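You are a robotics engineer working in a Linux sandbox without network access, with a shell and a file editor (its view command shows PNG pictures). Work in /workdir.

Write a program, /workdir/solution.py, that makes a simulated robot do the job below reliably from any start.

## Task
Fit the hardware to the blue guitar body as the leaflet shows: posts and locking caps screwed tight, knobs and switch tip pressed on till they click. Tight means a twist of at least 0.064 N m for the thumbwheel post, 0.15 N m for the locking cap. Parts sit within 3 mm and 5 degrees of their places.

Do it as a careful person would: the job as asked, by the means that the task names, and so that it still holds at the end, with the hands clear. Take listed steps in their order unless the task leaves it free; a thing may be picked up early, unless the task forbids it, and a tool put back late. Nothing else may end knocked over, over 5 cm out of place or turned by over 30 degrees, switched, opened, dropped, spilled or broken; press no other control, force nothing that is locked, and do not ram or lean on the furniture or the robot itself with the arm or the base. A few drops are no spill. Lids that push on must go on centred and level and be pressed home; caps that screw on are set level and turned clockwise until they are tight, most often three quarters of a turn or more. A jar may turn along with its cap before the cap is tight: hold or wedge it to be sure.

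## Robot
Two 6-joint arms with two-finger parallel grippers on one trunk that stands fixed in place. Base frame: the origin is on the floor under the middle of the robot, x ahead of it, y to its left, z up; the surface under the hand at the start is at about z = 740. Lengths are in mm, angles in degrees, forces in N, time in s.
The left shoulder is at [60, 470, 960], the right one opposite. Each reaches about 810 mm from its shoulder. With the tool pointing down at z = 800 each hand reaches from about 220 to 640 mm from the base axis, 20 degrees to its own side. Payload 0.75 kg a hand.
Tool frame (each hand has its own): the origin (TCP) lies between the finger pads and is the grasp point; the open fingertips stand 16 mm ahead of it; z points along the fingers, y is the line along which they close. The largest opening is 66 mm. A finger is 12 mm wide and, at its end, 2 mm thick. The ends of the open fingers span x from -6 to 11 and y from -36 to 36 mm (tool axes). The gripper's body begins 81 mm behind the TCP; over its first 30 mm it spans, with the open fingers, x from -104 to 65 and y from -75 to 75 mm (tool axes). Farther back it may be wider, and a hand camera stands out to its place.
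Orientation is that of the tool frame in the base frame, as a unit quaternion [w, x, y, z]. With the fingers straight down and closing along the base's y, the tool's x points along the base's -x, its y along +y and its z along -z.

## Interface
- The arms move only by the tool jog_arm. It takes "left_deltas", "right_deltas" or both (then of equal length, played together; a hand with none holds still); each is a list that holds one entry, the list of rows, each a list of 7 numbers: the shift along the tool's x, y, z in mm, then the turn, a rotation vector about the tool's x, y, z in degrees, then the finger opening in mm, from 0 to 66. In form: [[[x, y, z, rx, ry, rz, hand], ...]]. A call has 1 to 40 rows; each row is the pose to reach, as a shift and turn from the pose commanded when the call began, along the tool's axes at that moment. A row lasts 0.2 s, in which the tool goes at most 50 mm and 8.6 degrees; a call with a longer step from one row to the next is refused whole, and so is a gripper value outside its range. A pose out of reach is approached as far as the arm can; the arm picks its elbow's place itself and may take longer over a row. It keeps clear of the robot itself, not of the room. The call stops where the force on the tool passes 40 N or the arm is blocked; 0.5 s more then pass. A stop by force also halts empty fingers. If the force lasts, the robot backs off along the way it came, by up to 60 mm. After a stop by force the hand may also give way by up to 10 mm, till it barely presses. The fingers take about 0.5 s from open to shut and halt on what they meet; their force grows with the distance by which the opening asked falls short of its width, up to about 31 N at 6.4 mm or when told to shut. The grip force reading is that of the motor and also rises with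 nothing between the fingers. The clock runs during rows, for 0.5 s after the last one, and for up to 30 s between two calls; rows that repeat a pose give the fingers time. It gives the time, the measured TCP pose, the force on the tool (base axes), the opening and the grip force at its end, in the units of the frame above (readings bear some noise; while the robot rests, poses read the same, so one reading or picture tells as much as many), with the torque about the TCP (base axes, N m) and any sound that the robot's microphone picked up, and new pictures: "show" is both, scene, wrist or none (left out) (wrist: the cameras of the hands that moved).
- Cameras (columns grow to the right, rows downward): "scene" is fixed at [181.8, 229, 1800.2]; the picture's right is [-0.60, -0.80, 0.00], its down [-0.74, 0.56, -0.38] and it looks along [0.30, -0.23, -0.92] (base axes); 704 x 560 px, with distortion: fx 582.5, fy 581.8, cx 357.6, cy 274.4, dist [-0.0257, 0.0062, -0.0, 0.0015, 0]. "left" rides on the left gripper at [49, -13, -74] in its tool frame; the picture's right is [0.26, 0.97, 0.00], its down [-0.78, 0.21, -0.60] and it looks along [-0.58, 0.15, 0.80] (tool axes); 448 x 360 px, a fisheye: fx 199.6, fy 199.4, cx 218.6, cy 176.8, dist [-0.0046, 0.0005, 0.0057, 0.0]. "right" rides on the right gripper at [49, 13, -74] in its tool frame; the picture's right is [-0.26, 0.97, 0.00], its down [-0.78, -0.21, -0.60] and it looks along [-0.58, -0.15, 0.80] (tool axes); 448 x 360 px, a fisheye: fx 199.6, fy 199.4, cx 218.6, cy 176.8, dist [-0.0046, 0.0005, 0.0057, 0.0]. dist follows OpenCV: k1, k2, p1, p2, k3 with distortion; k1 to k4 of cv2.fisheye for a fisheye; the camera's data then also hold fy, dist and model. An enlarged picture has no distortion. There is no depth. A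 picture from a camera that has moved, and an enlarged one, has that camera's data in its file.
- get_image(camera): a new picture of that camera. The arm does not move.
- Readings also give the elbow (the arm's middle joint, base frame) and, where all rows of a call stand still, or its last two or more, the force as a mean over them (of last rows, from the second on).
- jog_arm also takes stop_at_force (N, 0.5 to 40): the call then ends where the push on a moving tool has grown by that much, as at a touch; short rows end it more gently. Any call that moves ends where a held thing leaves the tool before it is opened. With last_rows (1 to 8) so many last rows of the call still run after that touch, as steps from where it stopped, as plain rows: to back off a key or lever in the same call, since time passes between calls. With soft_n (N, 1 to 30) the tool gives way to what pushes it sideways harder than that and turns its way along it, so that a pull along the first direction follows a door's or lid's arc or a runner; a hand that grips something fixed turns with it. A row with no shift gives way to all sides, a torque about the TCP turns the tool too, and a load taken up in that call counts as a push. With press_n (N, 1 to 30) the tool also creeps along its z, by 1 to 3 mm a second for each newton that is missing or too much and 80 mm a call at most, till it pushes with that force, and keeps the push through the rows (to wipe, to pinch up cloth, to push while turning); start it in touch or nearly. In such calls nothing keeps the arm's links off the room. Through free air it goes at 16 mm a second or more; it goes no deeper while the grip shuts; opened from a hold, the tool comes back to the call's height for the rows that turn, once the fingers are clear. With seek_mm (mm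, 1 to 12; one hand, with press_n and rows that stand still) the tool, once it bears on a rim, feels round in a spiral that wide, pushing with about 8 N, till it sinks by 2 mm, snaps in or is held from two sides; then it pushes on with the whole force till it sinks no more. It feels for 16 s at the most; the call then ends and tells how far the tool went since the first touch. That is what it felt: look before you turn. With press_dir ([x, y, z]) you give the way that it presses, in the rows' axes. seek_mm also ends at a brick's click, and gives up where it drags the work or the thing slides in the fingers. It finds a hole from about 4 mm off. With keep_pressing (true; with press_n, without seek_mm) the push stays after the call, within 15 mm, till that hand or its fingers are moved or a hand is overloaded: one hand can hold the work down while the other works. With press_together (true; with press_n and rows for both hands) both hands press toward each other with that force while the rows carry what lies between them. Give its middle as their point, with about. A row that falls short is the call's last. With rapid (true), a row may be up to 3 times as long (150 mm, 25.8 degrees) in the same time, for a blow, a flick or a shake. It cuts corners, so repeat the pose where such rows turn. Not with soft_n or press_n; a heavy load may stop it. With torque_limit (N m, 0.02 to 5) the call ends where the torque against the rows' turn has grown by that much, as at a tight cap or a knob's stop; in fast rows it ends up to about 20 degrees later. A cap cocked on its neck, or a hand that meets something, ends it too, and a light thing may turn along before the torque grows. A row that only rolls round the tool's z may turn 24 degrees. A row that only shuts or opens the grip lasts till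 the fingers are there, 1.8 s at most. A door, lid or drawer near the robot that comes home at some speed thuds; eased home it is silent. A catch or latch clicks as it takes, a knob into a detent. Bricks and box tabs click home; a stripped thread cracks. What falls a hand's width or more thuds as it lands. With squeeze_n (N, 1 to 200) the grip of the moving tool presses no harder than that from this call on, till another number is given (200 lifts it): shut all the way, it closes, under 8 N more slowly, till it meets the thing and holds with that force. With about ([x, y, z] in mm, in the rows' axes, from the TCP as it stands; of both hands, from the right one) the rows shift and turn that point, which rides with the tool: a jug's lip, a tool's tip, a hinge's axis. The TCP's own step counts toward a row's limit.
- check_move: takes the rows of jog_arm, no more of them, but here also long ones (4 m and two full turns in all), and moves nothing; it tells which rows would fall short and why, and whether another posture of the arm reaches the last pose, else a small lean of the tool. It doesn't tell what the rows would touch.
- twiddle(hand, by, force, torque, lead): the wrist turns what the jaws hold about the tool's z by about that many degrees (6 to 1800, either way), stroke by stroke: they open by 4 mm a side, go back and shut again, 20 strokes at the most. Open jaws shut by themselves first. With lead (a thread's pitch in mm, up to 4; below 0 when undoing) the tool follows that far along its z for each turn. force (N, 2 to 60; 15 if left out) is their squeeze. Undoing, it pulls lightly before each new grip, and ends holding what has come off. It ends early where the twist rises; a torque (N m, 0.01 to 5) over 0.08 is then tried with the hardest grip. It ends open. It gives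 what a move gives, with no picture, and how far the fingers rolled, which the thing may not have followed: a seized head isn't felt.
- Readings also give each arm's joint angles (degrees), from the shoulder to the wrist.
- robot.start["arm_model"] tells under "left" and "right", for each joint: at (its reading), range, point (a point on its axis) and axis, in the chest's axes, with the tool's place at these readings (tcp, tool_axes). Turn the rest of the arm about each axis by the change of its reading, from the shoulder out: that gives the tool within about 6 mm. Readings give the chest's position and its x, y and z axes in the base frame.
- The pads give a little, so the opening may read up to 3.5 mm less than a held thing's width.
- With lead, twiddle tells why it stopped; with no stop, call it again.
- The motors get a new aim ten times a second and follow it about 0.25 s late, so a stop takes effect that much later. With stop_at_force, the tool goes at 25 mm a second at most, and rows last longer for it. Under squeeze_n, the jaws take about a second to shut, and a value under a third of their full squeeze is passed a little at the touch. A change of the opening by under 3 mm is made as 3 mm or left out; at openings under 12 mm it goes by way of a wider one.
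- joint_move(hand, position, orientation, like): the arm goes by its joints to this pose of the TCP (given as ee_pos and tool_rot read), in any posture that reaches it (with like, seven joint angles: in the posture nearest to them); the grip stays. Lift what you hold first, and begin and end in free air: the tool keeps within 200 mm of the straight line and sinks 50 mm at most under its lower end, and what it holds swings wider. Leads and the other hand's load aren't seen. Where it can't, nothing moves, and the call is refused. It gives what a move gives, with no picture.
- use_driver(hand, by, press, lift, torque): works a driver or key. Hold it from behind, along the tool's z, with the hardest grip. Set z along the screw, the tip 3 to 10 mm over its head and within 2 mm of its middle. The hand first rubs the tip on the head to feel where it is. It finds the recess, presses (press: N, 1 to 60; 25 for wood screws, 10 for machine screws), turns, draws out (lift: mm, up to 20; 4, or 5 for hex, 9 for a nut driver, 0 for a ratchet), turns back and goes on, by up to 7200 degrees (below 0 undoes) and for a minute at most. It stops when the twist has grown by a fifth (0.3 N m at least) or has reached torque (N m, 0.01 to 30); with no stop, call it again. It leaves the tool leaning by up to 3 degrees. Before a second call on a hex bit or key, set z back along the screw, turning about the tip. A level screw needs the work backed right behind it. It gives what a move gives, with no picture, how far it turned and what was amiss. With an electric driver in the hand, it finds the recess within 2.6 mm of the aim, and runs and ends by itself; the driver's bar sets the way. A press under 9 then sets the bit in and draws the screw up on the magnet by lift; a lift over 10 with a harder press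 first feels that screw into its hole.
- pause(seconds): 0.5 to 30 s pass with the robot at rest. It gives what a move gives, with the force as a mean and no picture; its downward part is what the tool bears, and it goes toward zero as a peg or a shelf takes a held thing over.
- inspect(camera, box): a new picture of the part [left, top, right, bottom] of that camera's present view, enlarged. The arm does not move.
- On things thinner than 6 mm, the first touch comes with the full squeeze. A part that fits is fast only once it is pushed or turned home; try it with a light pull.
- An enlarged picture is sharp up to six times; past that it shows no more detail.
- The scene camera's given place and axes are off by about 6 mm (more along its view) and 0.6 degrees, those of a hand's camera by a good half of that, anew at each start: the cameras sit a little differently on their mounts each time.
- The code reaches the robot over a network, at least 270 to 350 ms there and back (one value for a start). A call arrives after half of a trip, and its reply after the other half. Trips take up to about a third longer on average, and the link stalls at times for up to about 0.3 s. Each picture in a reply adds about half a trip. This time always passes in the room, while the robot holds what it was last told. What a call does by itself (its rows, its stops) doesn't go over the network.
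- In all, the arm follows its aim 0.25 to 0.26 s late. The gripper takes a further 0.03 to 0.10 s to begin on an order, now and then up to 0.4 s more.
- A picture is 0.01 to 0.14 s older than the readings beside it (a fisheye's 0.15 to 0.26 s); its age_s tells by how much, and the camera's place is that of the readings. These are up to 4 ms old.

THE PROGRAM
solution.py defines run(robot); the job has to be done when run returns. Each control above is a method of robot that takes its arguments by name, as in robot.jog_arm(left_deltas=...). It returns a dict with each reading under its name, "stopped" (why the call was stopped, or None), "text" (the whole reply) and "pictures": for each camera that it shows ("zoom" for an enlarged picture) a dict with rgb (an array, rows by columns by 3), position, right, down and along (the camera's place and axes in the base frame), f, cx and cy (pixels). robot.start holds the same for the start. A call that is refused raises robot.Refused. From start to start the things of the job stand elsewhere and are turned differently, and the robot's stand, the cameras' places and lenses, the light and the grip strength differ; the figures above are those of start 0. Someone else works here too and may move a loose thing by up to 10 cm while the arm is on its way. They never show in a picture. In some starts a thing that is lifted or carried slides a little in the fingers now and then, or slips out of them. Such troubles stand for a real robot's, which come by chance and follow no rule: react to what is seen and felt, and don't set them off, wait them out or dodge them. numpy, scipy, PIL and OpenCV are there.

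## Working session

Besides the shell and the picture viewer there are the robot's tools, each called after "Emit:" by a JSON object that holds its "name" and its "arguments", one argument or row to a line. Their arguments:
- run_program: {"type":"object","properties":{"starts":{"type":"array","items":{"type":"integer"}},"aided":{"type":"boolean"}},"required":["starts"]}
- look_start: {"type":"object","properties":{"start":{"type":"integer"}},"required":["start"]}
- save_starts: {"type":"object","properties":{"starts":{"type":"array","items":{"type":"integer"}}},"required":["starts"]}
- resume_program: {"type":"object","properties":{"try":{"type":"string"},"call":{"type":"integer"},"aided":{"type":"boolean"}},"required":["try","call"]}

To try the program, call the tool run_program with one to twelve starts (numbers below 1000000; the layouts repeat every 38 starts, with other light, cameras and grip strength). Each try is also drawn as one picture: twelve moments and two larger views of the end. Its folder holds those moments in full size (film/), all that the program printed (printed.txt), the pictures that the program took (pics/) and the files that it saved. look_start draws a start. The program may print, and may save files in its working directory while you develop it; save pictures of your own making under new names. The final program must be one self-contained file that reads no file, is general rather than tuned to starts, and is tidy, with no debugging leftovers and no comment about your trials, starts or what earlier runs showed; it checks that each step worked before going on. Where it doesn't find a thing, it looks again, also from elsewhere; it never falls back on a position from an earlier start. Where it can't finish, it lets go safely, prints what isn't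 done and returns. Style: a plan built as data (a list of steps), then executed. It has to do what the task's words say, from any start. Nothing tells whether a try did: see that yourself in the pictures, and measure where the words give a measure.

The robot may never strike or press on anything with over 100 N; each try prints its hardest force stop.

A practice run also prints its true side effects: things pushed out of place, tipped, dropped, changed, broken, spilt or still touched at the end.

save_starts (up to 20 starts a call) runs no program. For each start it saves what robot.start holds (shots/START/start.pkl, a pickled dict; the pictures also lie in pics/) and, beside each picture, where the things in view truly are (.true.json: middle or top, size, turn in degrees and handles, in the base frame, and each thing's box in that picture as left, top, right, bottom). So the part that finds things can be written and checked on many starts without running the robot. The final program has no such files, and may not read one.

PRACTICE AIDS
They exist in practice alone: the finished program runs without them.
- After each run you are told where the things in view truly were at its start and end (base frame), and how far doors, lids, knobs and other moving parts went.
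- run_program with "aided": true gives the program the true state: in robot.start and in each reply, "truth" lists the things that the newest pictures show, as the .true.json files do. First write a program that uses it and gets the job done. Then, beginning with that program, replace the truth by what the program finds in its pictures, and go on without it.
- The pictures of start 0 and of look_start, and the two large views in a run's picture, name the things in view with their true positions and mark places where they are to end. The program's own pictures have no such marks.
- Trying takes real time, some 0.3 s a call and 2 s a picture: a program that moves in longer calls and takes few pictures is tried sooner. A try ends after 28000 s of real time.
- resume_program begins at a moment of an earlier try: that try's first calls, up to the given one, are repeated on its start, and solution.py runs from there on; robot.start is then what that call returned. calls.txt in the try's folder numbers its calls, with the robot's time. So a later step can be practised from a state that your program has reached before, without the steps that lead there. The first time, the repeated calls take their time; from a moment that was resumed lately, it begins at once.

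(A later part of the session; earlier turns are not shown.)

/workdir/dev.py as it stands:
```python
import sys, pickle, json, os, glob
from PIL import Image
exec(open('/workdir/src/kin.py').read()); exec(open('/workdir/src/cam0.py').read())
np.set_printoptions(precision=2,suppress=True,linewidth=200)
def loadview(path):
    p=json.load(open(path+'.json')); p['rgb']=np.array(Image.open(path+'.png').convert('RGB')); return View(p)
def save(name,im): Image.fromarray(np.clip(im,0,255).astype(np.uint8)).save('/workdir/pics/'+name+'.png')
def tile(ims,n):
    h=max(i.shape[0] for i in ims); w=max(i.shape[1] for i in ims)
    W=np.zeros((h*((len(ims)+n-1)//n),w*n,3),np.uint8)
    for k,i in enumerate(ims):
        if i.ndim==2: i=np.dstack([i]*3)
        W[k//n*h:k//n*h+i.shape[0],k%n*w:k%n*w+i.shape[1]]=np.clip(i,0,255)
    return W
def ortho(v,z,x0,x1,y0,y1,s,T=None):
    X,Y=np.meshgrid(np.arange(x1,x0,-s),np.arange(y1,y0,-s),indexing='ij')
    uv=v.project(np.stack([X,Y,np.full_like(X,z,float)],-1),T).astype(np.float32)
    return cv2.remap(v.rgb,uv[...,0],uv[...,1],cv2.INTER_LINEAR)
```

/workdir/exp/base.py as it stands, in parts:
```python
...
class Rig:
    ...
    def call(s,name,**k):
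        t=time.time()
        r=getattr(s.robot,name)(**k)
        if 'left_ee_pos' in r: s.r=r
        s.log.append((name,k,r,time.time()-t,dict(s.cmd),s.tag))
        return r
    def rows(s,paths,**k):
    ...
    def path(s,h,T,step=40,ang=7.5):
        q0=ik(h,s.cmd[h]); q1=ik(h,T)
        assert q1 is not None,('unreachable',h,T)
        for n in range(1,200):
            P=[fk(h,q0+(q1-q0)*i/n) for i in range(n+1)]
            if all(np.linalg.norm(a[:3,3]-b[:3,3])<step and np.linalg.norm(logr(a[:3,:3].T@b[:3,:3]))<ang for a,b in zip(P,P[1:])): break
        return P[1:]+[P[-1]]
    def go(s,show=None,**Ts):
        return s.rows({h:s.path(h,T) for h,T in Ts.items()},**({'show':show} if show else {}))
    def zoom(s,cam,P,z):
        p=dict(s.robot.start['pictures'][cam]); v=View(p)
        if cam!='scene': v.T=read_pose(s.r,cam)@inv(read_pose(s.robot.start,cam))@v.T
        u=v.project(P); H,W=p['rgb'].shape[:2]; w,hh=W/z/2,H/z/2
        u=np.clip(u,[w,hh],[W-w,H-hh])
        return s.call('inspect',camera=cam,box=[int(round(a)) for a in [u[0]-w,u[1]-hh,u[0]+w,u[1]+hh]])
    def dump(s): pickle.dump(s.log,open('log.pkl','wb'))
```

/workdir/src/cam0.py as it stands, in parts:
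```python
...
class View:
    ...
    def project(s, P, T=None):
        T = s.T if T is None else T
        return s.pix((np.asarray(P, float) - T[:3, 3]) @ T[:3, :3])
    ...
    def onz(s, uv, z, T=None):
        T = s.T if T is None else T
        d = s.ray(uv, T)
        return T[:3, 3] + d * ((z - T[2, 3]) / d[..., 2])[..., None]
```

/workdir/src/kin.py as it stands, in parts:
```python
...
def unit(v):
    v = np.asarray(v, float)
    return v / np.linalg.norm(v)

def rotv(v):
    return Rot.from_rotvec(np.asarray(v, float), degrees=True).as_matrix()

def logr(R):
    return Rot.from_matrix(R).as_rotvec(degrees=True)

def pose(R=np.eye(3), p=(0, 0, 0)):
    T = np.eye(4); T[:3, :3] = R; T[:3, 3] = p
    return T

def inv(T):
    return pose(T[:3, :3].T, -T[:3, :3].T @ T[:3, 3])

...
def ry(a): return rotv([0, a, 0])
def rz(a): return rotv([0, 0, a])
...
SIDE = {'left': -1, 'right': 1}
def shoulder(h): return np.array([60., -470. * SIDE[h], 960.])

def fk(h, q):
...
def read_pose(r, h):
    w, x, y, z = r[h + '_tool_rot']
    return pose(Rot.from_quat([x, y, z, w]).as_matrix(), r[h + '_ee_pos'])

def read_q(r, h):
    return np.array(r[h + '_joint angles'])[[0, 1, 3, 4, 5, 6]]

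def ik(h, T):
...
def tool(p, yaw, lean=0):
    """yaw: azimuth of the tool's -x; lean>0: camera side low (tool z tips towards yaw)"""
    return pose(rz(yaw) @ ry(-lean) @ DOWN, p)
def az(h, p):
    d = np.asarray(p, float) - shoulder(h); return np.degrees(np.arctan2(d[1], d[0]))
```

View /workdir/pics/o.png

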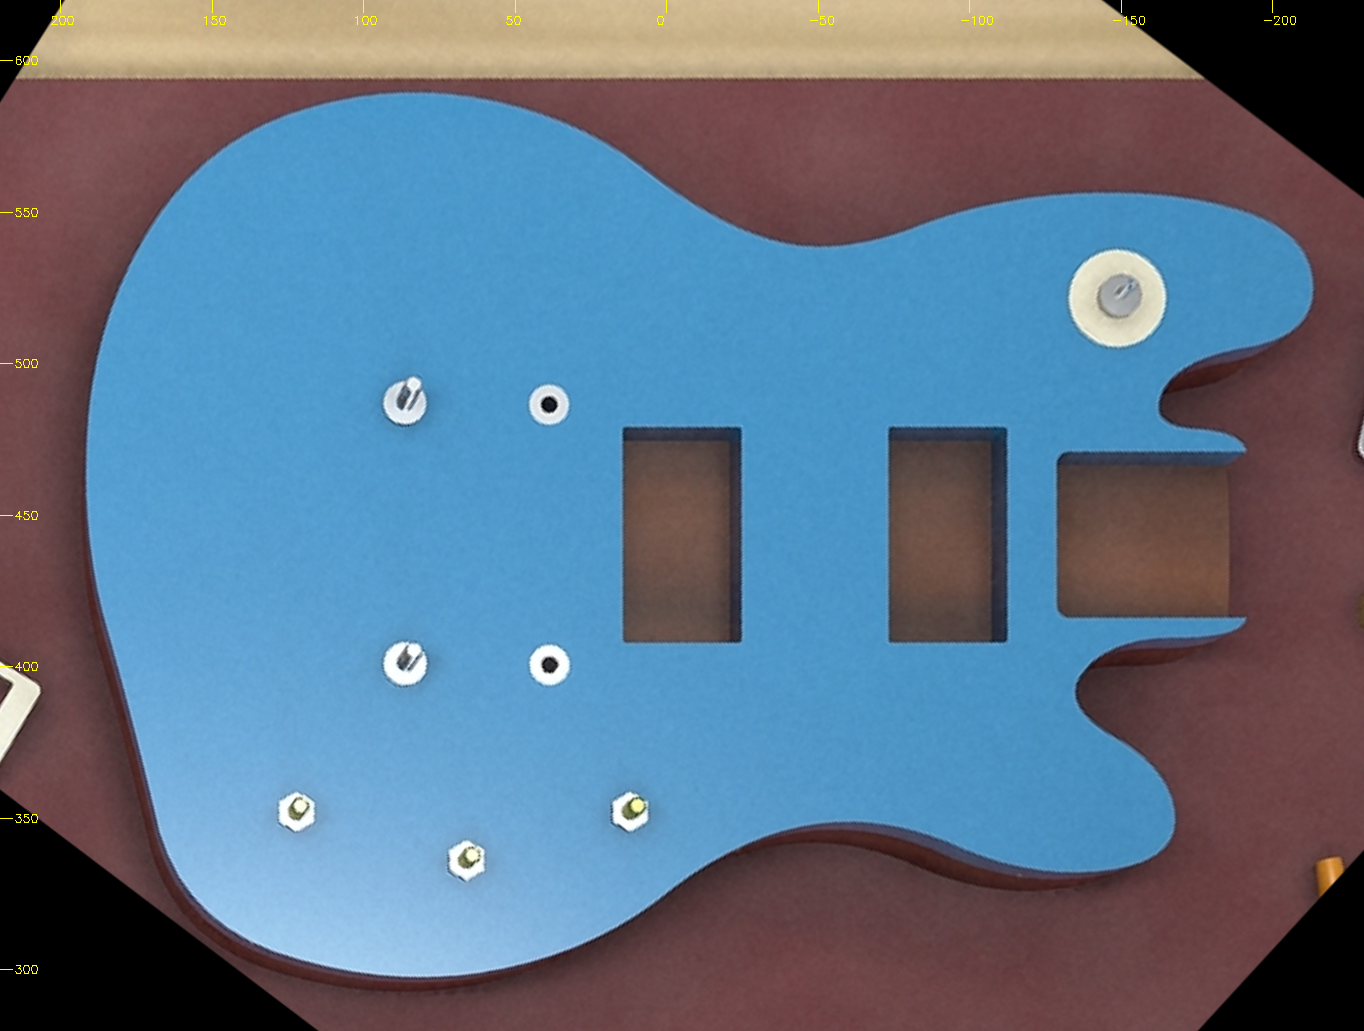

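```bash
cd /workdir; cat > t1.py <<'EOF'
from dev import *
from scipy import ndimage as ndi
from scipy.interpolate import splprep, splev
v=loadview('runs/003_start0/pics/003_zoom')
s=0.2
im=ortho(v,793,280,620,-230,220,s).astype(float)
B=cv2.GaussianBlur(im[...,2],(0,0),1.5)
m=(B>150)&(im[...,2]>im[...,0]-5)|(B>150)&(im[...,1]>im[...,0]-3)
m=ndi.binary_opening(m,iterations=2)
cs,hier=cv2.findContours(m.astype(np.uint8),cv2.RETR_CCOMP,cv2.CHAIN_APPROX_NONE)
cs=sorted(cs,key=lambda c:-cv2.contourArea(c))
def w(c): c=c.reshape(-1,2); return np.c_[620-c[:,1]*s,220-c[:,0]*s]
for c in cs[:12]:
    p=w(c); print(cv2.contourArea(c)*s*s,(p.min(0)+p.max(0))/2,p.max(0)-p.min(0))
o=w(cs[0]); np.save('outline0.npy',o)
EOF
python3 t1.py
cat > t2.py <<'EOF'
from dev import *
from scipy import ndimage as ndi
o=np.load('outline0.npy'); o=ndi.gaussian_filter1d(o,6,axis=0,mode='wrap')[::12]
def loop(p,z): 
    t=np.roll(p,-1,0)-np.roll(p,1,0); t/=np.linalg.norm(t,axis=1)[:,None]
    return np.c_[p,np.full(len(p),z)],np.c_[t,np.zeros(len(p))]
def rect(c,a,b,z):
    P=[];Tn=[]
    for sx in(-1,1):
        for t in np.linspace(-b+2,b-2,12): P.append([c[0]+sx*a,c[1]+t,z]);Tn.append([0,1,0])
        for t in np.linspace(-a+2,a-2,22): P.append([c[0]+t,c[1]+sx*b,z]);Tn.append([1,0,0])
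    return np.array(P),np.array(Tn,float)
parts=[loop(o,793),rect([443.2,-5],35.5,19.5,793),rect([443.2,-92.8],35.5,19.5,793)]
GP=np.vstack([p[0] for p in parts]); GT=np.vstack([p[1] for p in parts])
def fit(v,T,P,Tn,sigs=(10,8,6,4,3,2,1.5,1,1,.8),draw=False):
    img=cv2.GaussianBlur(v.rgb.astype(np.float32),(0,0),.6); H,W=img.shape[:2]
    dark=cv2.dilate((v.rgb.max(2)<55).astype(np.uint8),np.ones((3,3)))
    for sg in sigs:
        u=v.project(P,T); t=v.project(P+Tn*.5,T)-u; t/=np.linalg.norm(t,axis=1)[:,None]; n=np.c_[-t[:,1],t[:,0]]
        ok=(u[:,0]>3)&(u[:,0]<W-4)&(u[:,1]>3)&(u[:,1]<H-4)&(np.linalg.norm(u-v.c,axis=1)<210)
        ts=np.arange(-3*sg-1,3*sg+1.01,.5)
        q=(u[:,None]+ts[None,:,None]*n[:,None]).astype(np.float32)
        pr=cv2.remap(img,q[...,0],q[...,1],cv2.INTER_LINEAR)
        e=np.abs(pr[:,2:,2]-pr[:,:-2,2]); tt=ts[1:-1]
        hi=np.maximum(np.roll(pr[...,2],3,1),np.roll(pr[...,2],-3,1))[:,1:-1]
        lo=np.minimum(np.roll(pr.max(2),4,1),np.roll(pr.max(2),-4,1))[:,1:-1]
        e=e*(hi>150)*(lo>45)
        w=np.minimum(e/25,1.5)**3*np.exp(-tt**2/2/sg**2)
        S=w.sum(1); r=(w*tt).sum(1)/(S+1e-9); c=S/(S+.7)*ok
        J=np.zeros((len(P),6))
        for k in range(6):
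            d=np.zeros(6); d[k]=.01
            J[:,k]=((v.project(P,T@pose(rotv(d[3:]),d[:3]))-u)*n).sum(1)/.01
        x=np.zeros(6)
        for _ in range(4):
            ww=c/(1+((r-J@x)/(sg*.6))**2)
            x=np.linalg.solve(J.T@(J*ww[:,None])+np.eye(6)*sg*.3,J.T@(ww*r))
        T=T@pose(rotv(x[3:]),x[:3]*1)
    return T,ww.sum()/max(1,ok.sum()),ww.sum(),u[ok]
if __name__=='__main__':
    res=[];ims=[]
    for i,off in enumerate([(0,0,0),(50,0,0),(50,-100,0)]):
        log=pickle.load(open(f'runs/004_start{i}/log.pkl','rb'))
        last={}
        for nme,k,r,t,cmd,tag in log:
            if not tag: continue
            h=list(r['pictures'])[0]; v=View(r['pictures'][h])
            best=None
            rng=np.random.default_rng(0)
            inits=[v.T]+([v.T@last[h]] if h in last else [])+[v.T@pose(rotv(rng.normal(0,2.5,3)),rng.normal(0,3,3)) for _ in range(4)]
            for T0 in inits:
                o_=fit(v,T0,GP+off,GT,sigs=(10,10,8,8,6,6,4,4,3,3,2,2,1.5,1.5,1,1,1,.8,.8,.8))
                if best is None or o_[2]>best[2]: best=o_
            T=best[0]; last[h]=inv(v.T)@T
            M=read_pose(r,h); Tt=T@inv(v.T)@M
            print(i,h,read_q(r,h),'dp',Tt[:3,3]-M[:3,3],'dr',logr(Tt[:3,:3]@M[:3,:3].T),'dq',ik(h,Tt)-ik(h,M) if ik(h,Tt) is not None else None,round(best[1],2))
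            res.append((i,h,M,Tt,best[1],cmd[h],v.T,T))
            im=v.rgb.copy()
            for a in best[3]: im[int(round(a[1])),int(round(a[0]))]=(255,255,0)
            ims.append(im)
    pickle.dump(res,open('cal.pkl','wb')); save('o',tile(ims[::11],3))
EOF
python3 t2.py
```

```text
82308.38 [443.6 -10.6] [291.6 404.4]
2840.5 [443.7 -92.6] [71.8 40. ]
2839.2400000000002 [443.7  -5. ] [71.8 40. ]
641.46 [ 521.6 -148.7] [29.2 29. ]
149.98000000000002 [ 523.  -150.6] [14.  14.8]
94.4 [383.2 214.9] [24.  10.2]
33.9 [353.5  10.9] [7.8 8.2]
25.900000000000002 [486.7  38.9] [5.8 5.8]
24.660000000000004 [400.7  38.7] [5.8 5.8]
22.740000000000002 [337.1  65.4] [7.  7.2]
22.5 [353.2 121.5] [7.6 7. ]
21.660000000000004 [489.1  86.9] [8.2 4.6]
0 left [ 48.3  16.9 101.    1.7  60.9 -41.4] dp [-0.35 -3.05  2.23] dr [-2.36  2.38  2.79] dq [-1.28  0.03 -0.38  3.78  0.22 -0.23] 0.75
0 left [68.3 42.  57.3 -8.6 68.2 34.2] dp [3.46 2.92 1.28] dr [-1.48  3.23  1.6 ] dq [-1.6  -0.41  0.27  3.73 -0.05 -0.6 ] 0.63
0 left [53.3 47.7 51.8 -6.6 74.2 47.5] dp [3.2  3.17 1.31] dr [-2.19  2.53  1.77] dq [-1.57 -0.31  0.17  3.43 -0.08 -0.36] 0.51
0 left [54.4 36.7 64.7  1.7 79.3 85.5] dp [3.77 3.09 2.77] dr [-2.1   2.7   1.55] dq [-1.85 -0.29  0.11  3.47  0.16 -0.98] 0.62
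0 left [ 64.5  46.   49.7 -15.9  98.5 -47.6] dp [-1.64  1.45 -1.37] dr [-1.58  3.81  1.5 ] dq [-1.44 -0.03 -0.29  4.03  0.49 -0.47] 0.62
0 left [52.6 32.1 71.6 -4.8 77.2 92.5] dp [1.83 3.46 1.62] dr [-2.18  2.63  1.62] dq [-1.78 -0.44  0.32  3.49 -0.01 -0.98] 0.75
0 left [48.9 47.5 47.4 -1.6 84.1 58.1] dp [2.25 3.27 2.18] dr [-2.54  2.58  1.46] dq [-1.68 -0.53  0.59  3.64 -0.22 -0.52] 0.6
0 left [ 35.3  34.3  71.7  23.4  74.5 -91.8] dp [ 0.46 -0.47  7.06] dr [-3.06  1.98  2.07] dq [-1.28 -0.66  0.81  3.81 -0.13 -0.35] 0.61
0 left [54.9 47.6 42.5  1.8 97.8 11.7] dp [ 1.74 -0.12  2.58] dr [-2.34  3.14  1.04] dq [-1.56  0.25 -0.81  3.85  0.53 -0.48] 0.7
0 left [ 50.   21.1  98.9  -6.6  62.5 -69. ] dp [-3.36 -1.98 -0.11] dr [-1.93  2.8   3.51] dq [-1.15  0.17 -0.42  3.95  0.63  0.35] 0.45
0 left [49.1 44.3 50.2  1.4 91.5 11. ] dp [ 2.16 -0.02  2.26] dr [-2.54  3.01  1.36] dq [-1.63  0.44 -1.07  3.89  0.78 -0.51] 0.55
0 left [ 48.6  36.6  65.7   1.5  78.3 -71.7] dp [-0.85 -0.92  2.98] dr [-2.3   2.93  2.17] dq [-1.3   0.02 -0.47  3.79  0.7   0.12] 0.56
0 left [60.9 43.7 59.9  3.3 82.8 28.4] dp [ 2.9  -0.17  3.25] dr [-1.88  3.56  1.82] dq [-1.8   0.27 -0.87  4.02  0.83 -0.83] 0.63
0 left [ 63.7  45.8  54.7 -24.3  86.3 107.1] dp [ 0.68  6.24 -1.68] dr [-1.67  3.18  1.55] dq [-1.61 -1.03  1.32  3.56 -0.58 -0.54] 0.7
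0 left [61.7 48.8 41.5 -8.1 88.2 79.2] dp [2.76 4.42 0.72] dr [-1.7   2.97  1.36] dq [-1.66 -0.78  1.08  3.43 -0.37 -0.27] 0.64
0 left [  27.    15.9  112.9   41.7   52.9 -105. ] dp [ 5.85 -2.27  8.44] dr [-2.84  1.31  3.16] dq [-1.29 -0.3  -0.11  3.71  0.58 -0.17] 0.62
0 right [ 39.4  51.   39.1  23.5  91.2 -92.7] dp [1.01 5.4  0.72] dr [ 0.35 -0.71 -2.77] dq [ 0.41 -0.81  1.35 -0.17 -2.46  2.4 ] 0.7
0 right [ 31.5  25.3  96.8  19.9  43.8 -52. ] dp [4.43 3.81 2.04] dr [ 0.81 -0.57 -2.38] dq [ 0.26  0.05 -0.28 -0.05 -1.34  2.45] 0.59
0 right [ 50.1  13.1 103.4   3.9  51.9 -15.5] dp [3.27 5.87 1.32] dr [ 1.49 -0.54 -2.3 ] dq [ 0.17  0.18 -0.28  0.08 -1.52  2.39] 0.64
0 right [  26.7   16.6   99.    14.3   67.6 -107.5] dp [4.13 6.41 0.8 ] dr [ 0.21 -0.85 -2.54] dq [ 0.59  0.2  -0.53  0.02 -1.23  2.92] 0.58
0 right [55.8 43.6 63.3  0.  50.3 -0.2] dp [1.38 3.4  2.88] dr [ 1.68 -0.07 -2.2 ] dq [ 0.11 -0.29  0.35 -0.14 -1.5   2.56] 0.62
0 right [ 56.5  33.6  82.5 -12.2  79.9 -35.5] dp [ 2.58  8.01 -1.33] dr [ 1.47 -1.47 -2.  ] dq [ 0.22  0.49 -0.92  0.13 -1.11  2.51] 0.6
0 right [ 47.2  39.   67.4  -2.7  77.7 -33. ] dp [2.64 4.5  0.1 ] dr [ 0.83 -1.28 -1.99] dq [ 0.22  0.05 -0.15 -0.27 -1.26  2.36] 0.63
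0 right [ 49.9  44.9  54.4 -14.7  92.3 -51.1] dp [ 2.3   7.1  -1.76] dr [ 1.56 -1.51 -1.93] dq [ 0.22  0.41 -0.67  0.26 -1.31  2.55] 0.64
0 right [ 43.3  19.2  92.6   6.1  65.8 -60.9] dp [5.08 6.61 1.74] dr [ 0.8  -1.01 -2.26] dq [ 0.28  0.43 -0.98 -0.24 -0.98  2.55] 0.74
0 right [ 47.7  54.3  42.7   6.8 106.7  16.6] dp [ 2.69  3.95 -1.42] dr [ 0.28 -1.42 -1.98] dq [ 0.07  0.07 -0.22 -0.03 -1.25  2.09] 0.57
0 right [ 45.3  45.6  63.   24.7  55.9 -58.3] dp [2.92 4.14 1.69] dr [ 0.82 -0.37 -2.86] dq [ 0.31 -0.26  0.42 -0.25 -2.12  2.71] 0.56
0 right [54.4 25.9 89.  -5.  35.6  8.8] dp [1.26 3.98 3.13] dr [ 2.03  0.07 -2.04] dq [ 0.15 -0.13  0.11 -0.27 -1.46  2.82] 0.68
0 right [ 41.7  41.7  57.3  -3.9  99.2 -12.5] dp [ 3.47  5.67 -1.95] dr [ 0.5  -1.85 -2.31] dq [ 0.25  0.33 -0.54 -0.04 -1.32  2.79] 0.53
0 right [ 38.3  14.  106.7  -0.4  57.6  14.5] dp [4.03 5.36 1.  ] dr [ 0.73 -1.1  -2.28] dq [ 0.36  0.24 -0.54 -0.27 -1.    2.79] 0.45
0 right [ 27.6   9.4 112.5  30.7  42.8 -65.7] dp [4.37 2.99 1.38] dr [ 0.48 -0.52 -2.66] dq [ 0.49 -0.04 -0.03 -0.31 -1.85  2.86] 0.71
0 right [ 41.7  41.9  64.6   9.4  65.2 -48.6] dp [2.25 4.76 1.26] dr [ 1.16 -0.59 -2.57] dq [ 0.2  -0.16  0.23  0.15 -1.69  2.53] 0.57
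1 left [ 39.9  50.1  47.    3.6 105.8   9. ] dp [20.79 13.93 -4.36] dr [1.81 8.89 3.75] dq [ -4.14  16.84 -29.39   4.94  20.6    1.92] 0.32
1 left [ 32.4  49.7  57.2  39.6  71.6 -91.9] dp [ 3.35  0.02 -5.03] dr [ 3.37  2.35 -0.02] dq [ 0.27  3.65 -6.89 -2.85  5.12  5.07] 0.55
1 left [ 28.4  27.3  90.   32.7  51.8 -75.4] dp [ 4.44 -0.64 -5.93] dr [ 1.44  2.19 -0.33] dq [-0.13  2.48 -3.54 -1.67  3.27  2.1 ] 0.71
1 left [ 38.1  42.5  58.7  28.8  75.3 -86.4] dp [  7.77   1.84 -14.29] dr [ 0.8   0.69 -0.78] dq [-0.61  3.12 -3.12 -0.31  1.55 -0.68] 0.44
1 left [ 67.   48.9  51.4 -37.7  71.   81.6] dp [6.98 9.58 1.76] dr [ 0.48 -0.84  2.13] dq [-0.64 -0.38  0.75 -1.16  0.82  1.53] 0.66
1 left [ 51.9  30.7  76.4   4.2  61.4 -18.3] dp [10.88  7.67 -2.98] dr [2.29 0.9  1.38] dq [-1.15  1.79 -2.82 -0.97  3.34  0.73] 0.67
1 left [ 64.   23.2  93.5 -36.4  62.1  95. ] dp [7.68 8.4  2.95] dr [ 0.91 -0.55  1.52] dq [-0.97 -0.06 -0.22 -0.67  1.21  0.24] 0.61
1 left [ 47.9  25.9  90.3  -2.   67.6 -22.9] dp [10.64  7.99 -0.65] dr [2.8  0.04 1.5 ] dq [-0.9   1.65 -2.47 -1.88  2.97  1.28] 0.71
1 left [ 51.6  36.7  67.7 -16.9  53.1  38.4] dp [ 6.25  9.64 -2.68] dr [1.52 0.53 1.79] dq [-0.76  0.64 -0.92 -0.67  2.05  0.68] 0.68
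1 left [45.9 41.1 63.4  9.6 74.6 93.2] dp [ 0.11  8.3  -1.87] dr [2.67 0.3  1.06] dq [-0.02  0.26 -0.29 -1.78  1.9   1.79] 0.68
1 left [56.5 42.3 58.4 -2.4 75.6 34.7] dp [ 7.62 11.06 -1.01] dr [2.07 0.16 2.  ] dq [-0.91  0.48 -0.71 -1.08  2.1   1.18] 0.49
1 left [ 37.9  32.5  74.4   2.2  70.4 -28.3] dp [ 7.51  6.74 -1.61] dr [2.72 0.9  1.7 ] dq [-0.48  2.11 -3.44 -1.74  3.67  1.79] 0.66
1 left [ 57.6  30.3  79.2 -26.5  62.   74.4] dp [6.37 9.42 0.45] dr [ 1.51 -0.17  1.49] dq [-0.78  0.26 -0.41 -0.81  1.63  0.33] 0.69
1 left [44.  46.2 45.6 -4.5 82.4 39.8] dp [ 3.85 11.36 -1.59] dr [2.36 0.36 2.49] dq [-0.52  0.78 -1.17 -1.6   2.45  1.8 ] 0.64
1 left [ 53.5  36.3  72.8 -17.6  45.4  34.8] dp [ 8.03  8.52 -2.51] dr [1.39 0.71 1.88] dq [-0.89  0.87 -1.49 -0.23  2.36  0.43] 0.56
1 left [41.6 32.5 82.5  0.7 81.3  1.7] dp [18.72 12.85  0.04] dr [1.47 3.12 0.51] dq [-2.96  3.43 -5.41  0.09  5.35 -2.54] 0.37
1 right [ 47.8  30.6  83.7  -2.4  73.5 -17.8] dp [ 4.99  2.14 -1.11] dr [-1.8  -2.08  8.23] dq [ 1.31  0.63 -0.73 -3.81 -0.33 -5.39] 0.56
1 right [ 36.3  22.7 100.3  18.5  49.2 -65.3] dp [ 1.93  2.42 -4.87] dr [-2.76 -3.96  8.33] dq [ 1.58  0.88 -0.96 -4.54 -0.47 -4.55] 0.53
1 right [ 33.5  33.9  74.7  -7.9  83.8 -31.9] dp [5.16 4.25 0.56] dr [-2.1  -0.97  8.18] dq [ 1.61  0.71 -1.04 -3.62 -0.21 -5.59] 0.56
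1 right [ 40.5  13.5 101.   -2.6  68.3 -48.3] dp [ 6.7   3.99 -1.02] dr [-2.47 -2.41  8.51] dq [ 1.68  0.97 -1.04 -4.05 -0.49 -5.13] 0.55
1 right [ 36.8  37.6  67.6  -7.2  96.4 -19.6] dp [5.33 3.52 1.37] dr [-1.61 -0.55  7.81] dq [ 1.6   0.86 -1.5  -3.81  0.29 -5.74] 0.58
1 right [ 42.5  52.9  35.3  12.2  76.7 -39. ] dp [ 0.8   3.63 -5.07] dr [-3.15 -5.02  6.17] dq [ 1.52  0.77 -0.88 -4.37 -0.52 -5.14] 0.59
1 right [48.3 35.1 72.1  0.2 71.4 -0.2] dp [ 3.76  5.04 -2.62] dr [-1.99 -3.52  8.17] dq [ 1.49  0.74 -0.67 -3.96 -1.03 -5.48] 0.53
1 right [47.5 38.1 63.7 -0.6 77.6 50. ] dp [ 3.01  5.68 -2.89] dr [-2.2  -3.58  7.93] dq [ 1.67  0.74 -0.62 -4.12 -1.1  -5.36] 0.54
1 right [46.6 39.4 69.7 19.7 75.2 72.7] dp [ 2.61  2.14 -6.55] dr [-0.4  -4.75  7.58] dq [ 1.46  0.43 -0.34 -4.1  -1.5  -5.45] 0.52
1 right [47.3 39.9 59.   4.9 86.  44.6] dp [ 4.01  4.81 -3.81] dr [-1.43 -3.28  7.22] dq [ 1.5   1.02 -1.28 -3.85 -0.61 -5.18] 0.54
1 right [ 37.1  57.9  37.   27.5  76.1 -74.3] dp [-0.17  2.57 -8.  ] dr [-2.57 -4.9   5.7 ] dq [ 1.41  1.22 -1.99 -4.34  0.29 -4.28] 0.52
1 right [53.8 37.  73.4 -6.1 66.9 55.4] dp [ 3.81  6.75 -1.37] dr [-2.18 -3.13  8.31] dq [ 1.38  1.   -1.19 -3.75 -0.57 -5.6 ] 0.41
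1 right [ 41.3  55.6  34.    0.1 113.2   0.3] dp [ 3.9   4.78 -2.64] dr [-0.65 -2.24  6.02] dq [ 1.5   0.75 -1.22 -3.83 -0.9  -4.89] 0.47
1 right [ 15.3  27.9  88.5  39.5  61.7 -93.9] dp [-1.53  4.21 -8.  ] dr [-3.83 -4.46  7.2 ] dq [ 1.96  0.64 -1.06 -4.72 -0.71 -4.21] 0.68
1 right [34.6 23.4 94.5 -4.6 47.7 16.2] dp [ 0.86  8.14 -0.72] dr [-3.71 -3.19  8.86] dq [ 1.88  0.45 -0.19 -4.07 -1.14 -5.14] 0.46
1 right [51.8 39.1 67.5 -5.7 64.9 33.2] dp [ 2.05  6.26 -0.96] dr [-2.57 -3.83  8.14] dq [ 1.46  0.59 -0.46 -3.93 -1.09 -5.52] 0.58
2 left [46.7 30.9 75.7 -4.4 58.5 18.2] dp [ 2.7   1.25 -0.66] dr [-0.26  2.96  0.93] dq [-1.14  1.42 -2.7   2.75  3.09 -1.16] 0.33
2 left [ 63.1  44.1  55.3 -10.3  63.1  31.3] dp [-4.76  1.45  5.7 ] dr [-0.19 -0.5   0.98] dq [ 0.61 -1.31  1.44 -0.97 -0.21  1.92] 0.64
2 left [ 64.6  44.6  62.6 -30.   45.8  52.9] dp [-7.1  -0.13  6.28] dr [-0.48 -0.65  0.83] dq [ 0.95 -1.18  1.3  -1.77  0.22  2.76] 0.63
2 left [58.  34.5 78.4  1.5 33.7 -2.4] dp [-3.29  0.85  0.39] dr [-0.39 -0.53  0.56] dq [ 0.48 -0.72  1.46 -1.41 -1.36  1.91] 0.6
2 left [54.1 50.1 44.7  5.3 94.6 29.1] dp [  5.43 -17.2   25.14] dr [7.24 3.95 1.26] dq None 0.17
2 left [ 61.3  48.7  52.6 -18.   50.1  33. ] dp [-6.59  1.15  4.22] dr [-0.19 -0.31  0.74] dq [ 0.72 -1.4   1.96 -1.3  -0.36  2.19] 0.66
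2 left [51.8 49.2 44.  -3.2 80.9 28. ] dp [4.61 2.38 2.59] dr [-0.05  3.18  1.13] dq [-1.35  3.   -6.37  2.55  5.31 -0.46] 0.31
2 left [ 54.2  30.7  82.2 -25.1  47.1  52.9] dp [-7.49 -3.54  5.68] dr [-0.43 -0.9   0.73] dq [ 1.27 -0.9   0.73 -1.65  0.26  2.91] 0.7
2 left [51.5 36.2 75.9 -4.5 49.2 12.5] dp [-4.43  1.05  5.89] dr [ 0.57 -0.85  0.38] dq [ 0.76 -1.14  0.91 -1.75  0.29  1.88] 0.38
2 left [ 57.4  56.1  35.2  -1.   89.4 -38.7] dp [5.49 6.91 4.19] dr [-1.13  1.58  1.31] dq [-1.5  -1.38  1.87  1.94 -0.57 -0.24] 0.44
2 left [ 42.1  31.2  87.1  30.6  54.7 -81.1] dp [2.6  4.39 2.24] dr [ 1.24 -0.31  0.32] dq [-0.16 -0.31 -0.36 -1.77  0.77  1.48] 0.48
2 left [ 35.8  37.7  74.3  32.7  37.8 -52. ] dp [ -9.43   3.17 -15.07] dr [-2.05  1.92  1.66] dq [-0.16 -0.49  4.61  5.9  -3.2  -3.4 ] 0.3
2 left [ 34.4  32.1  80.6  37.3  56.2 -79.3] dp [-1.23  4.52 -0.73] dr [1.02 0.16 0.69] dq [-0.03 -0.59  0.79 -1.13 -0.13  1.24] 0.71
2 left [53.3 51.2 40.7 12.6 93.9 63.6] dp [6.7  0.78 9.42] dr [0.09 3.42 1.08] dq [-1.51  4.39 -9.65  2.85  7.28  1.41] 0.31
2 left [ 48.9  41.7  62.6   8.3  73.2 -64.5] dp [ 3.62  2.38 -3.58] dr [-0.62  1.39  1.62] dq [-0.97  0.58 -0.22  1.48  0.06  0.29] 0.42
2 left [ 41.8  53.3  35.6  12.5  90.5 -87.1] dp [4.3  3.37 3.1 ] dr [ 1.43 -0.77  1.25] dq [ 0.    0.7  -2.15 -1.58  1.54  1.55] 0.5
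2 right [ 36.9  21.4 104.5  27.6  36.3 -57.8] dp [5.16 4.28 8.98] dr [ 2.49 -0.55 -5.52] dq [ 0.33 -1.22  0.89  1.06 -3.2   4.5 ] 0.54
2 right [ 30.8   3.3 116.7 -13.9  65.1 -64.6] dp [-0.7  14.56 -0.54] dr [ 3.81 -2.59 -3.51] dq [ 0.98 -0.97  0.92  2.01 -3.38  4.22] 0.49
2 right [28.  39.  63.4  0.2 81.1  5.3] dp [2.74 6.7  1.49] dr [ 2.87 -2.15 -3.66] dq [-0.12 -1.45  2.25  1.68 -4.1   3.11] 0.56
2 right [ 27.8  24.   93.3  29.5  36.4 -50.5] dp [4.4  0.77 9.98] dr [ 2.98 -0.83 -5.13] dq [ 0.17 -1.5   1.62  1.45 -3.79  3.61] 0.69
2 right [46.4 39.7 69.3 -5.8 53.1 16.9] dp [ 3.58 11.51 -0.62] dr [ 1.16  1.8  -3.82] dq [ 0.26  2.82 -5.27  1.14  3.14  3.64] 0.34
2 right [44.1 40.  62.4 14.3 81.2 76.7] dp [0.89 5.08 2.8 ] dr [ 2.89 -0.73 -3.95] dq [-0.29 -1.91  3.13  1.95 -4.47  2.16] 0.73
2 right [32.2 19.  95.4 15.  72.4 65.5] dp [3.24 4.93 1.25] dr [ 2.27 -1.38 -4.79] dq [-0.38 -1.25  1.77  2.   -3.75  2.74] 0.61
2 right [39.8 32.  78.2  3.9 84.9 13.7] dp [12.85 11.58 10.01] dr [ 1.26  5.62 -4.32] dq [ -2.07   5.26 -10.24   4.95   8.43   1.73] 0.26
2 right [ 46.6  49.4  43.4  -1.2 101.7  -3.7] dp [-0.65 10.57 -1.33] dr [ 3.38 -1.7  -3.38] dq [ 0.15 -1.72  2.95  1.87 -4.84  3.52] 0.67
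2 right [ 38.7  51.8  37.5  12.9  93.1 -97.5] dp [-3.77 10.02  3.94] dr [ 3.43 -1.21 -4.23] dq [ 0.36 -3.99  7.09  1.96 -7.1   2.94] 0.66
2 right [ 20.5  10.4 109.1  18.3  57.3 -80.2] dp [4.03 8.03 5.18] dr [ 2.16 -2.13 -5.13] dq [ 0.6  -1.49  1.48  1.69 -4.03  3.91] 0.7
2 right [ 33.8  38.9  60.1  -5.4  88.5 -36.7] dp [ 0.08 11.53 -0.58] dr [ 3.49 -2.29 -3.38] dq [ 0.3  -1.48  2.41  1.97 -4.52  3.71] 0.68
2 right [  28.5   38.6   72.7   27.7   74.7 -106.2] dp [0.7  8.39 4.91] dr [ 1.84 -1.44 -5.44] dq [ 0.42 -2.36  3.56  2.12 -5.38  3.  ] 0.61
2 right [ 24.8  33.3  80.6   9.3  68.  -96.6] dp [ 0.01 11.34  4.36] dr [ 2.6  -2.02 -4.69] dq [ 0.61 -1.72  2.33  1.98 -4.23  3.84] 0.59
2 right [ 52.8  48.5  45.4   2.5 101.3  10.7] dp [-0.43 11.24 -0.02] dr [ 3.28 -0.99 -3.64] dq [ 0.02 -1.02  1.48  2.   -3.88  3.37] 0.63
2 right [ 11.7  15.2 101.7  22.5  54.8 -70.2] dp [5.53 4.24 5.87] dr [ 1.89 -1.85 -5.1 ] dq [ 0.28 -1.3   1.38  1.56 -3.72  3.63] 0.6
```

```bash
cd /workdir; cat > t3.py <<'EOF'
from t2 import *
from scipy.optimize import least_squares
res=pickle.load(open('cal.pkl','rb'))
offs=np.array([(0,0,0),(50,0,0),(50,-100,0)])
def grav(h,q):
    s=SIDE[h]; R=rz(s*q[0])@ry(q[1]); S=shoulder(h); e=S+R@[59.55,0,300]; ay=R[:,1]; R=R@ry(q[2]); w=e+R@[0,0,300]; az_=R[:,2]
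    R2=R@rz(s*q[3]); T=fk(h,q); g=np.array([0,0,-9.81e-3])
    hand=T[:3,3]-110*T[:3,2]-15*T[:3,0]
    m=[(1.0,(S+e)/2+ .15*(e-S)),(1.0,(e+w)/2),(0.9,hand)]
    def tq(o,a,ms): return sum(a@np.cross(p-o,mm*g) for mm,p in ms)
    return np.array([0,tq(S,ay,m),tq(e,ay,m[1:]),tq(w,s*az_,m[2:]),tq(w,R2[:,1],m[2:]),tq(w,s*T[:3,2],m[2:])])
data=[]
for i in range(3):
    log=pickle.load(open(f'runs/004_start{i}/log.pkl','rb'))
    X={h:inv(fk(h,np.array(log[0][2]['arm_model'][h]['at'])[[0,1,3,4,5,6]]))@View(log[0][2]['pictures'][h]).T for h in SIDE}
    X={h:[] for h in SIDE}
    for nme,k,r,t,cmd,tag in log:
        if tag:
            h=list(r['pictures'])[0]; X[h].append(inv(read_pose(r,h))@View(r['pictures'][h]).T)
    for h in X:
        A=np.array(X[h]); print(i,h,A[:,:3,3].mean(0),A[:,:3,3].std(0)); X[h]=pose(Rot.from_matrix(A[:,:3,:3]).mean().as_matrix(),A[:,:3,3].mean(0))
    prev={}
    for nme,k,r,t,cmd,tag in log:
        if tag:
            h=list(r['pictures'])[0]; v=View(r['pictures'][h]); q=ik(h,v.T@inv(X[h]))
            data.append(dict(i=i,h=h,v=v,q=q,X=X[h],g=grav(h,q),lag=ik(h,cmd[h])-q,dq=q-prev[h]))
        prev={h:read_q(r,h) for h in SIDE}
for d,r in zip(data,res): d['T']=r[7]; d['s']=r[4]
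def model(d,x,mode):
    a=x[4:].reshape(2,-1)[int(d['h']=='right')]
    q=d['q']+a[:6]+a[12:18]*d['g']+a[18:24]*np.clip(d['dq']/1,-1,1)
    T=fk(d['h'],q)@pose(rotv(a[9:12]),a[6:9])@d['X']
    return inv(pose(rz(x[3]),x[:3]))@T
def solve(D,mode,x0=None):
    sd=np.r_[[10,10,10,.3],np.tile(np.r_[[3]*6,[3]*3,[.4]*3,np.array([1e-3,.2,.2,1,1,1])*(1 if mode>0 else 1e-3),[.3 if mode>1 else 1e-4]*6],2)]
    def f(x):
        out=[]
        for d in D:
            T=model(d,x,mode); c=[0,0,130,1]
            out.append(np.r_[(T@c-d['T']@c)[:3]/.5,logr(T[:3,:3]@d['T'][:3,:3].T)/.15])
        return np.r_[np.concatenate(out),x/sd]
    s=least_squares(f,np.zeros(len(sd)) if x0 is None else x0,loss='soft_l1',x_scale=sd,max_nfev=15)
    return s.x,f(s.x)[:6*len(D)].reshape(-1,6)*[.5,.5,.5,.15,.15,.15]
for i in range(3):
    D=[d for d in data if d['i']==i]
    x=None
    for it in range(2):
        x,r=solve([d for d in D if d['s']>.5 or it],1,x)
        for d in D:
            o=fit(d['v'],model(d,x,1),GP+offs[i],GT,sigs=(4,3,2,2,1.5,1.5,1,1,1,.8,.8,.8)); d['T']=o[0]; d['s']=o[1]
    for mode in range(3):
        x_,r=solve(D,mode,None); print(i,'mode',mode,'rms',np.sqrt((r**2).mean(0)),'guitar',x_[:4])
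        if mode>0:
            for a in x_[4:].reshape(2,-1): print('    ',a[:6],a[6:12],a[12:18],a[18:] if mode>1 else '')
pickle.dump([{k:v for k,v in d.items()} for d in data],open('cal2.pkl','wb'))
EOF
sed -i 's/^exec(open/exec(open/' dev.py; time python3 t3.py
```

```text
0 left [ 48.51 -12.9  -73.62] [0.16 0.23 0.16]
0 right [ 48.91  13.48 -73.71] [0.34 0.28 0.21]
1 left [ 48.46 -12.86 -73.46] [0.25 0.28 0.18]
1 right [ 49.55  13.4  -73.55] [0.47 0.81 0.25]
2 left [ 48.7  -12.73 -73.58] [0.18 0.2  0.19]
2 right [ 48.68  12.1  -73.8 ] [0.74 0.33 0.23]
0 mode 0 rms [0.63 0.68 0.39 0.11 0.15 0.2 ] guitar [ 1.93 -0.93  2.76  0.13]
0 mode 1 rms [0.64 0.65 0.39 0.11 0.15 0.2 ] guitar [ 2.1  -0.92  1.91  0.12]
     [-1.62 -0.05 -0.4   3.63  0.5  -0.4 ] [-2.67 -0.02 -1.16  0.18 -0.11  0.01] [ 0.   -0.01  0.03 -0.03 -0.08  0.06] 
     [ 0.12  0.31 -1.19  0.06 -1.1   2.28] [-1.23 -1.67 -1.33  0.15 -0.04  0.03] [-0.   -0.01  0.17  0.27  0.05 -0.01] 
0 mode 2 rms [0.6  0.54 0.38 0.09 0.14 0.15] guitar [ 1.63 -0.95  2.36  0.12]
     [-1.6  -0.26 -0.2   3.64  0.49 -0.35] [-2.77 -0.32 -1.17  0.2  -0.12  0.01] [ 0.    0.    0.01  0.04 -0.11  0.04] [-0.02 -0.07 -0.11 -0.08  0.   -0.17]
     [ 0.16  0.28 -0.77  0.11 -1.2   2.25] [-0.8  -1.77 -2.01  0.18  0.03  0.03] [-0.   -0.02  0.09 -0.05 -0.03 -0.01] [-0.05 -0.03 -0.08 -0.11 -0.04 -0.09]
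1 mode 0 rms [1.72 1.04 0.84 0.37 0.54 0.24] guitar [-5.61 -1.38 -1.79  0.43]
1 mode 1 rms [1.7  1.03 0.75 0.35 0.56 0.23] guitar [-4.28 -1.89 -5.27  0.47]
     [ 0.16  1.01 -0.38 -1.7   1.64  2.64] [-0.06  5.17  2.66  0.18  0.17 -0.04] [-0.   -0.04  0.05  0.21  0.54  0.02] 
     [ 1.88  1.86 -2.27 -4.12 -1.61 -5.31] [ 0.01  0.92 -0.45 -0.23 -0.04 -0.05] [ 0.   -0.1   0.56  0.37 -0.13 -0.03] 
1 mode 2 rms [1.6  0.83 0.86 0.34 0.57 0.18] guitar [-4.62 -1.97 -3.74  0.41]
     [ 0.21  0.8  -0.32 -1.66  1.81  2.53] [-0.03  5.08  2.58  0.18  0.2  -0.03] [ 0.   -0.03 -0.    0.08  0.51  0.05] [-0.02 -0.01 -0.01 -0.13 -0.04 -0.26]
     [ 1.87  1.25 -1.   -4.13 -1.55 -5.24] [ 0.02  0.83 -0.64 -0.19 -0.06 -0.05] [-0.   -0.06  0.28  0.24 -0.1  -0.03] [-0.04 -0.1  -0.15 -0.09 -0.07 -0.15]
2 mode 0 rms [0.69 0.84 0.89 0.14 0.23 0.15] guitar [5.09 1.87 1.98 0.48]
2 mode 1 rms [0.62 0.78 0.87 0.13 0.24 0.15] guitar [5.04 1.97 0.5  0.43]
     [-0.19  0.29 -0.91 -1.42  0.17  1.62] [ 4.46 -0.02 -7.03  0.22  0.06 -0.03] [0.   0.   0.07 0.19 0.28 0.01] 
     [ 0.18 -0.13 -0.97  2.   -3.3   3.03] [-4.25 -0.83 -0.86  0.19  0.04  0.04] [-0.   -0.01  0.26  0.5   0.42  0.01] 
2 mode 2 rms [1.26 0.8  0.8  0.14 0.27 0.13] guitar [ 3.87  3.29 -1.23  0.35]
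     [-0.14  0.33 -0.76 -1.46  0.04  1.59] [ 6.24  0.55 -6.1   0.24  0.05 -0.03] [0.   0.01 0.02 0.28 0.49 0.  ] [-0.   -0.02 -0.08 -0.06 -0.09  0.02]
     [ 0.3  -0.47  0.02  1.95 -3.54  3.18] [-4.11 -0.25 -0.05  0.17  0.07  0.05] [-0.    0.02  0.07 -0.05  0.44  0.  ] [-0.07 -0.05 -0.03 -0.15  0.01 -0.03]
real	0m48.649s
user	1m3.601s
sys	0m0.514s
```

```bash
cd /workdir; python3 -c "
from dev import *
v=loadview('shots/0/pics/000_scene')
for n,uv,z in [('knob',(483,171),760),('knob',(505,259),760),('knobside',(562,292),750),('tip',(503,288),753),('peg',(521,290),755),('holder',(480,244),757)]: print(n,v.onz(uv,z))
"
cat > exp/e3.py <<'EOF'
DQ={'left':np.array([-1.62,-0.05,-0.4,3.63,0.5,-0.4]),'right':np.array([0.12,0.31,-1.19,0.06,-1.1,2.28])}
def run(robot):
    g=Rig(robot)
    try: main(g)
    finally: g.dump()
def main(g):
    def look(h,name,P,yaw,lean,z=(5,),d=42,hop=True):
        P=np.array(P,float)
        T=tool(P,az(h,P)+yaw,lean); T[:3,3]-=T[:3,:3]@[0,0,d]
        T[2,3]=max(T[2,3],P[2]+22)
        q=ik(h,T)
        if q is None: print('no',name,yaw,lean); return
        Tc=fk(h,q-DQ[h])
        if hop:
            a=g.cmd[h].copy(); a[2,3]=max(a[2,3],870); b=Tc.copy(); b[2,3]=max(b[2,3],870)
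            if ik(h,a) is None or ik(h,b) is None: print('nohop',name); return
            c=g.cmd[h]; p=g.path(h,a)[:-1]; g.cmd[h]=a; p+=g.path(h,b)[:-1]; g.cmd[h]=b; p+=g.path(h,Tc); g.cmd[h]=c
        else: p=g.path(h,Tc)
        g.tag=name; g.rows({h:p+[p[-1]]},show='wrist')
        M=read_pose(g.r,h); Tt=fk(h,ik(h,M)+DQ[h])
        Pr=(M@inv(Tt)@np.r_[P,1])[:3]
        for zz in z: r=g.zoom(h,Pr,zz)
        g.tag=None
        return r
    L,R='left','right'
    g.go(right=tool([330,-450,1000],0))
    r=look(L,'saddle',[489,276,756],0,-20,(6,3)); print(r['text'],{k:v for k,v in r['pictures']['zoom'].items() if k!='rgb'})
    look(L,'saddle',[489,276,756],-7,40,(6,))
    look(L,'saddle',[489,276,756],83,30,(6,))
    look(L,'ring',[402,255,752],0,-15,(1.6,),60)
    look(L,'ring',[402,255,752],0,30,(1.6,4),60)
    look(L,'black',[640,252,760],0,35,(2,),60)
    look(L,'cream',[637,371,755],0,30,(2,),60)
    look(L,'stud',[403,85,803],0,40,(5,))
    look(L,'stud',[403,85,803],0,-15,(5,))
    look(L,'bush',[402,38,795],0,-15,(6,))
    look(L,'bush',[402,38,795],0,35,(6,))
    look(L,'pot',[354,121,803],0,40,(5,))
    look(L,'pot',[354,121,803],0,-15,(5,))
    g.go(left=tool([400,200,950],0)); g.go(left=tool([330,450,1000],0))
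    look(R,'bridge',[526,-266,755],0,-10,(1.6,4),50)
    look(R,'bridge',[526,-266,755],50,30,(1.6,4),50)
    look(R,'tail',[537,-325,755],0,-10,(1.6,),50)
    look(R,'tail',[537,-325,755],80,30,(1.6,4),50)
    look(R,'post',[317,-303,760],0,-20,(4,))
    look(R,'post',[317,-303,760],40,20,(4,))
    look(R,'cap',[513,-434,755],0,35,(4,))
    look(R,'knob',[388,-303,758],0,35,(4,))
    look(R,'tip',[343,-247,754],0,-15,(5,))
    look(R,'tip',[343,-247,754],-60,35,(5,))
    look(R,'tip',[343,-247,754],120,25,(5,))
    look(R,'knobside',[249,-319,750],110,30,(4,))
    look(R,'knobside',[249,-319,750],-70,30,(4,))
    look(R,'holder',[443,-300,757],0,20,(1.8,5))
    look(R,'switch',[523,-149,805],0,40,(4,))
    for w in (66,20,0):
        g.grip[R]=w; g.tag='fingers%d'%w
        g.go(right=tool([400,-350,900],0),show='wrist'); g.call('inspect',camera=R,box=[112,60,336,240])
    g.call('inspect',camera=R,box=[180,95,255,155])
EOF
cat src/kin.py src/cam0.py exp/base.py exp/e3.py > solution.py
```

```text
knob [ 551.27 -379.25  760.  ]
knob [ 375.11 -278.86  760.  ]
knobside [ 258.92 -324.15  750.  ]
tip [ 333.55 -237.54  753.  ]
peg [ 309.28 -261.46  755.  ]
holder [ 429.63 -262.96  757.  ]
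```

```bash
cd /workdir; sed -i 's/\[388,-303,758\]/[376,-280,758]/; s/\[343,-247,754\]/[335,-238,754]/g; s/\[249,-319,750\]/[260,-325,750]/g; s/\[443,-300,757\]/[445,-280,757]/' exp/e3.py
cat >> exp/e3.py <<'EOF'
    look(R,'peg',[311,-262,754],0,35,(5,))
main0=main
def main(g):
    if g.robot.start['left_ee_pos'][0]>340: return main0(g)
    S=np.array(g.robot.start['pictures']['scene']['position'])
    P=np.array([430,300,930.]); d=P-S; a=np.degrees(np.arctan2(d[1],d[0]))
    for yaw in (a+90,a,a+180):
        for w in (66,10):
            g.grip['left']=w; g.tag='grip'
            # tool z tipped so that the camera sees it square on
            e=np.degrees(np.arctan2(-d[2],np.hypot(d[0],d[1])))
            T=tool(P,yaw); T[:3,:3]=rotv(e*unit(np.cross([0,0,1],d))*1)@T[:3,:3]
            g.go(left=T); g.call('pause',seconds=.5)
            g.zoom('scene',(T@[0,0,-90,1])[:3],1.7)
            g.zoom('scene',(T@[0,0,-15,1])[:3],5)
EOF
cat src/kin.py src/cam0.py exp/base.py exp/e3.py > solution.py
```

```text
(no output)
```

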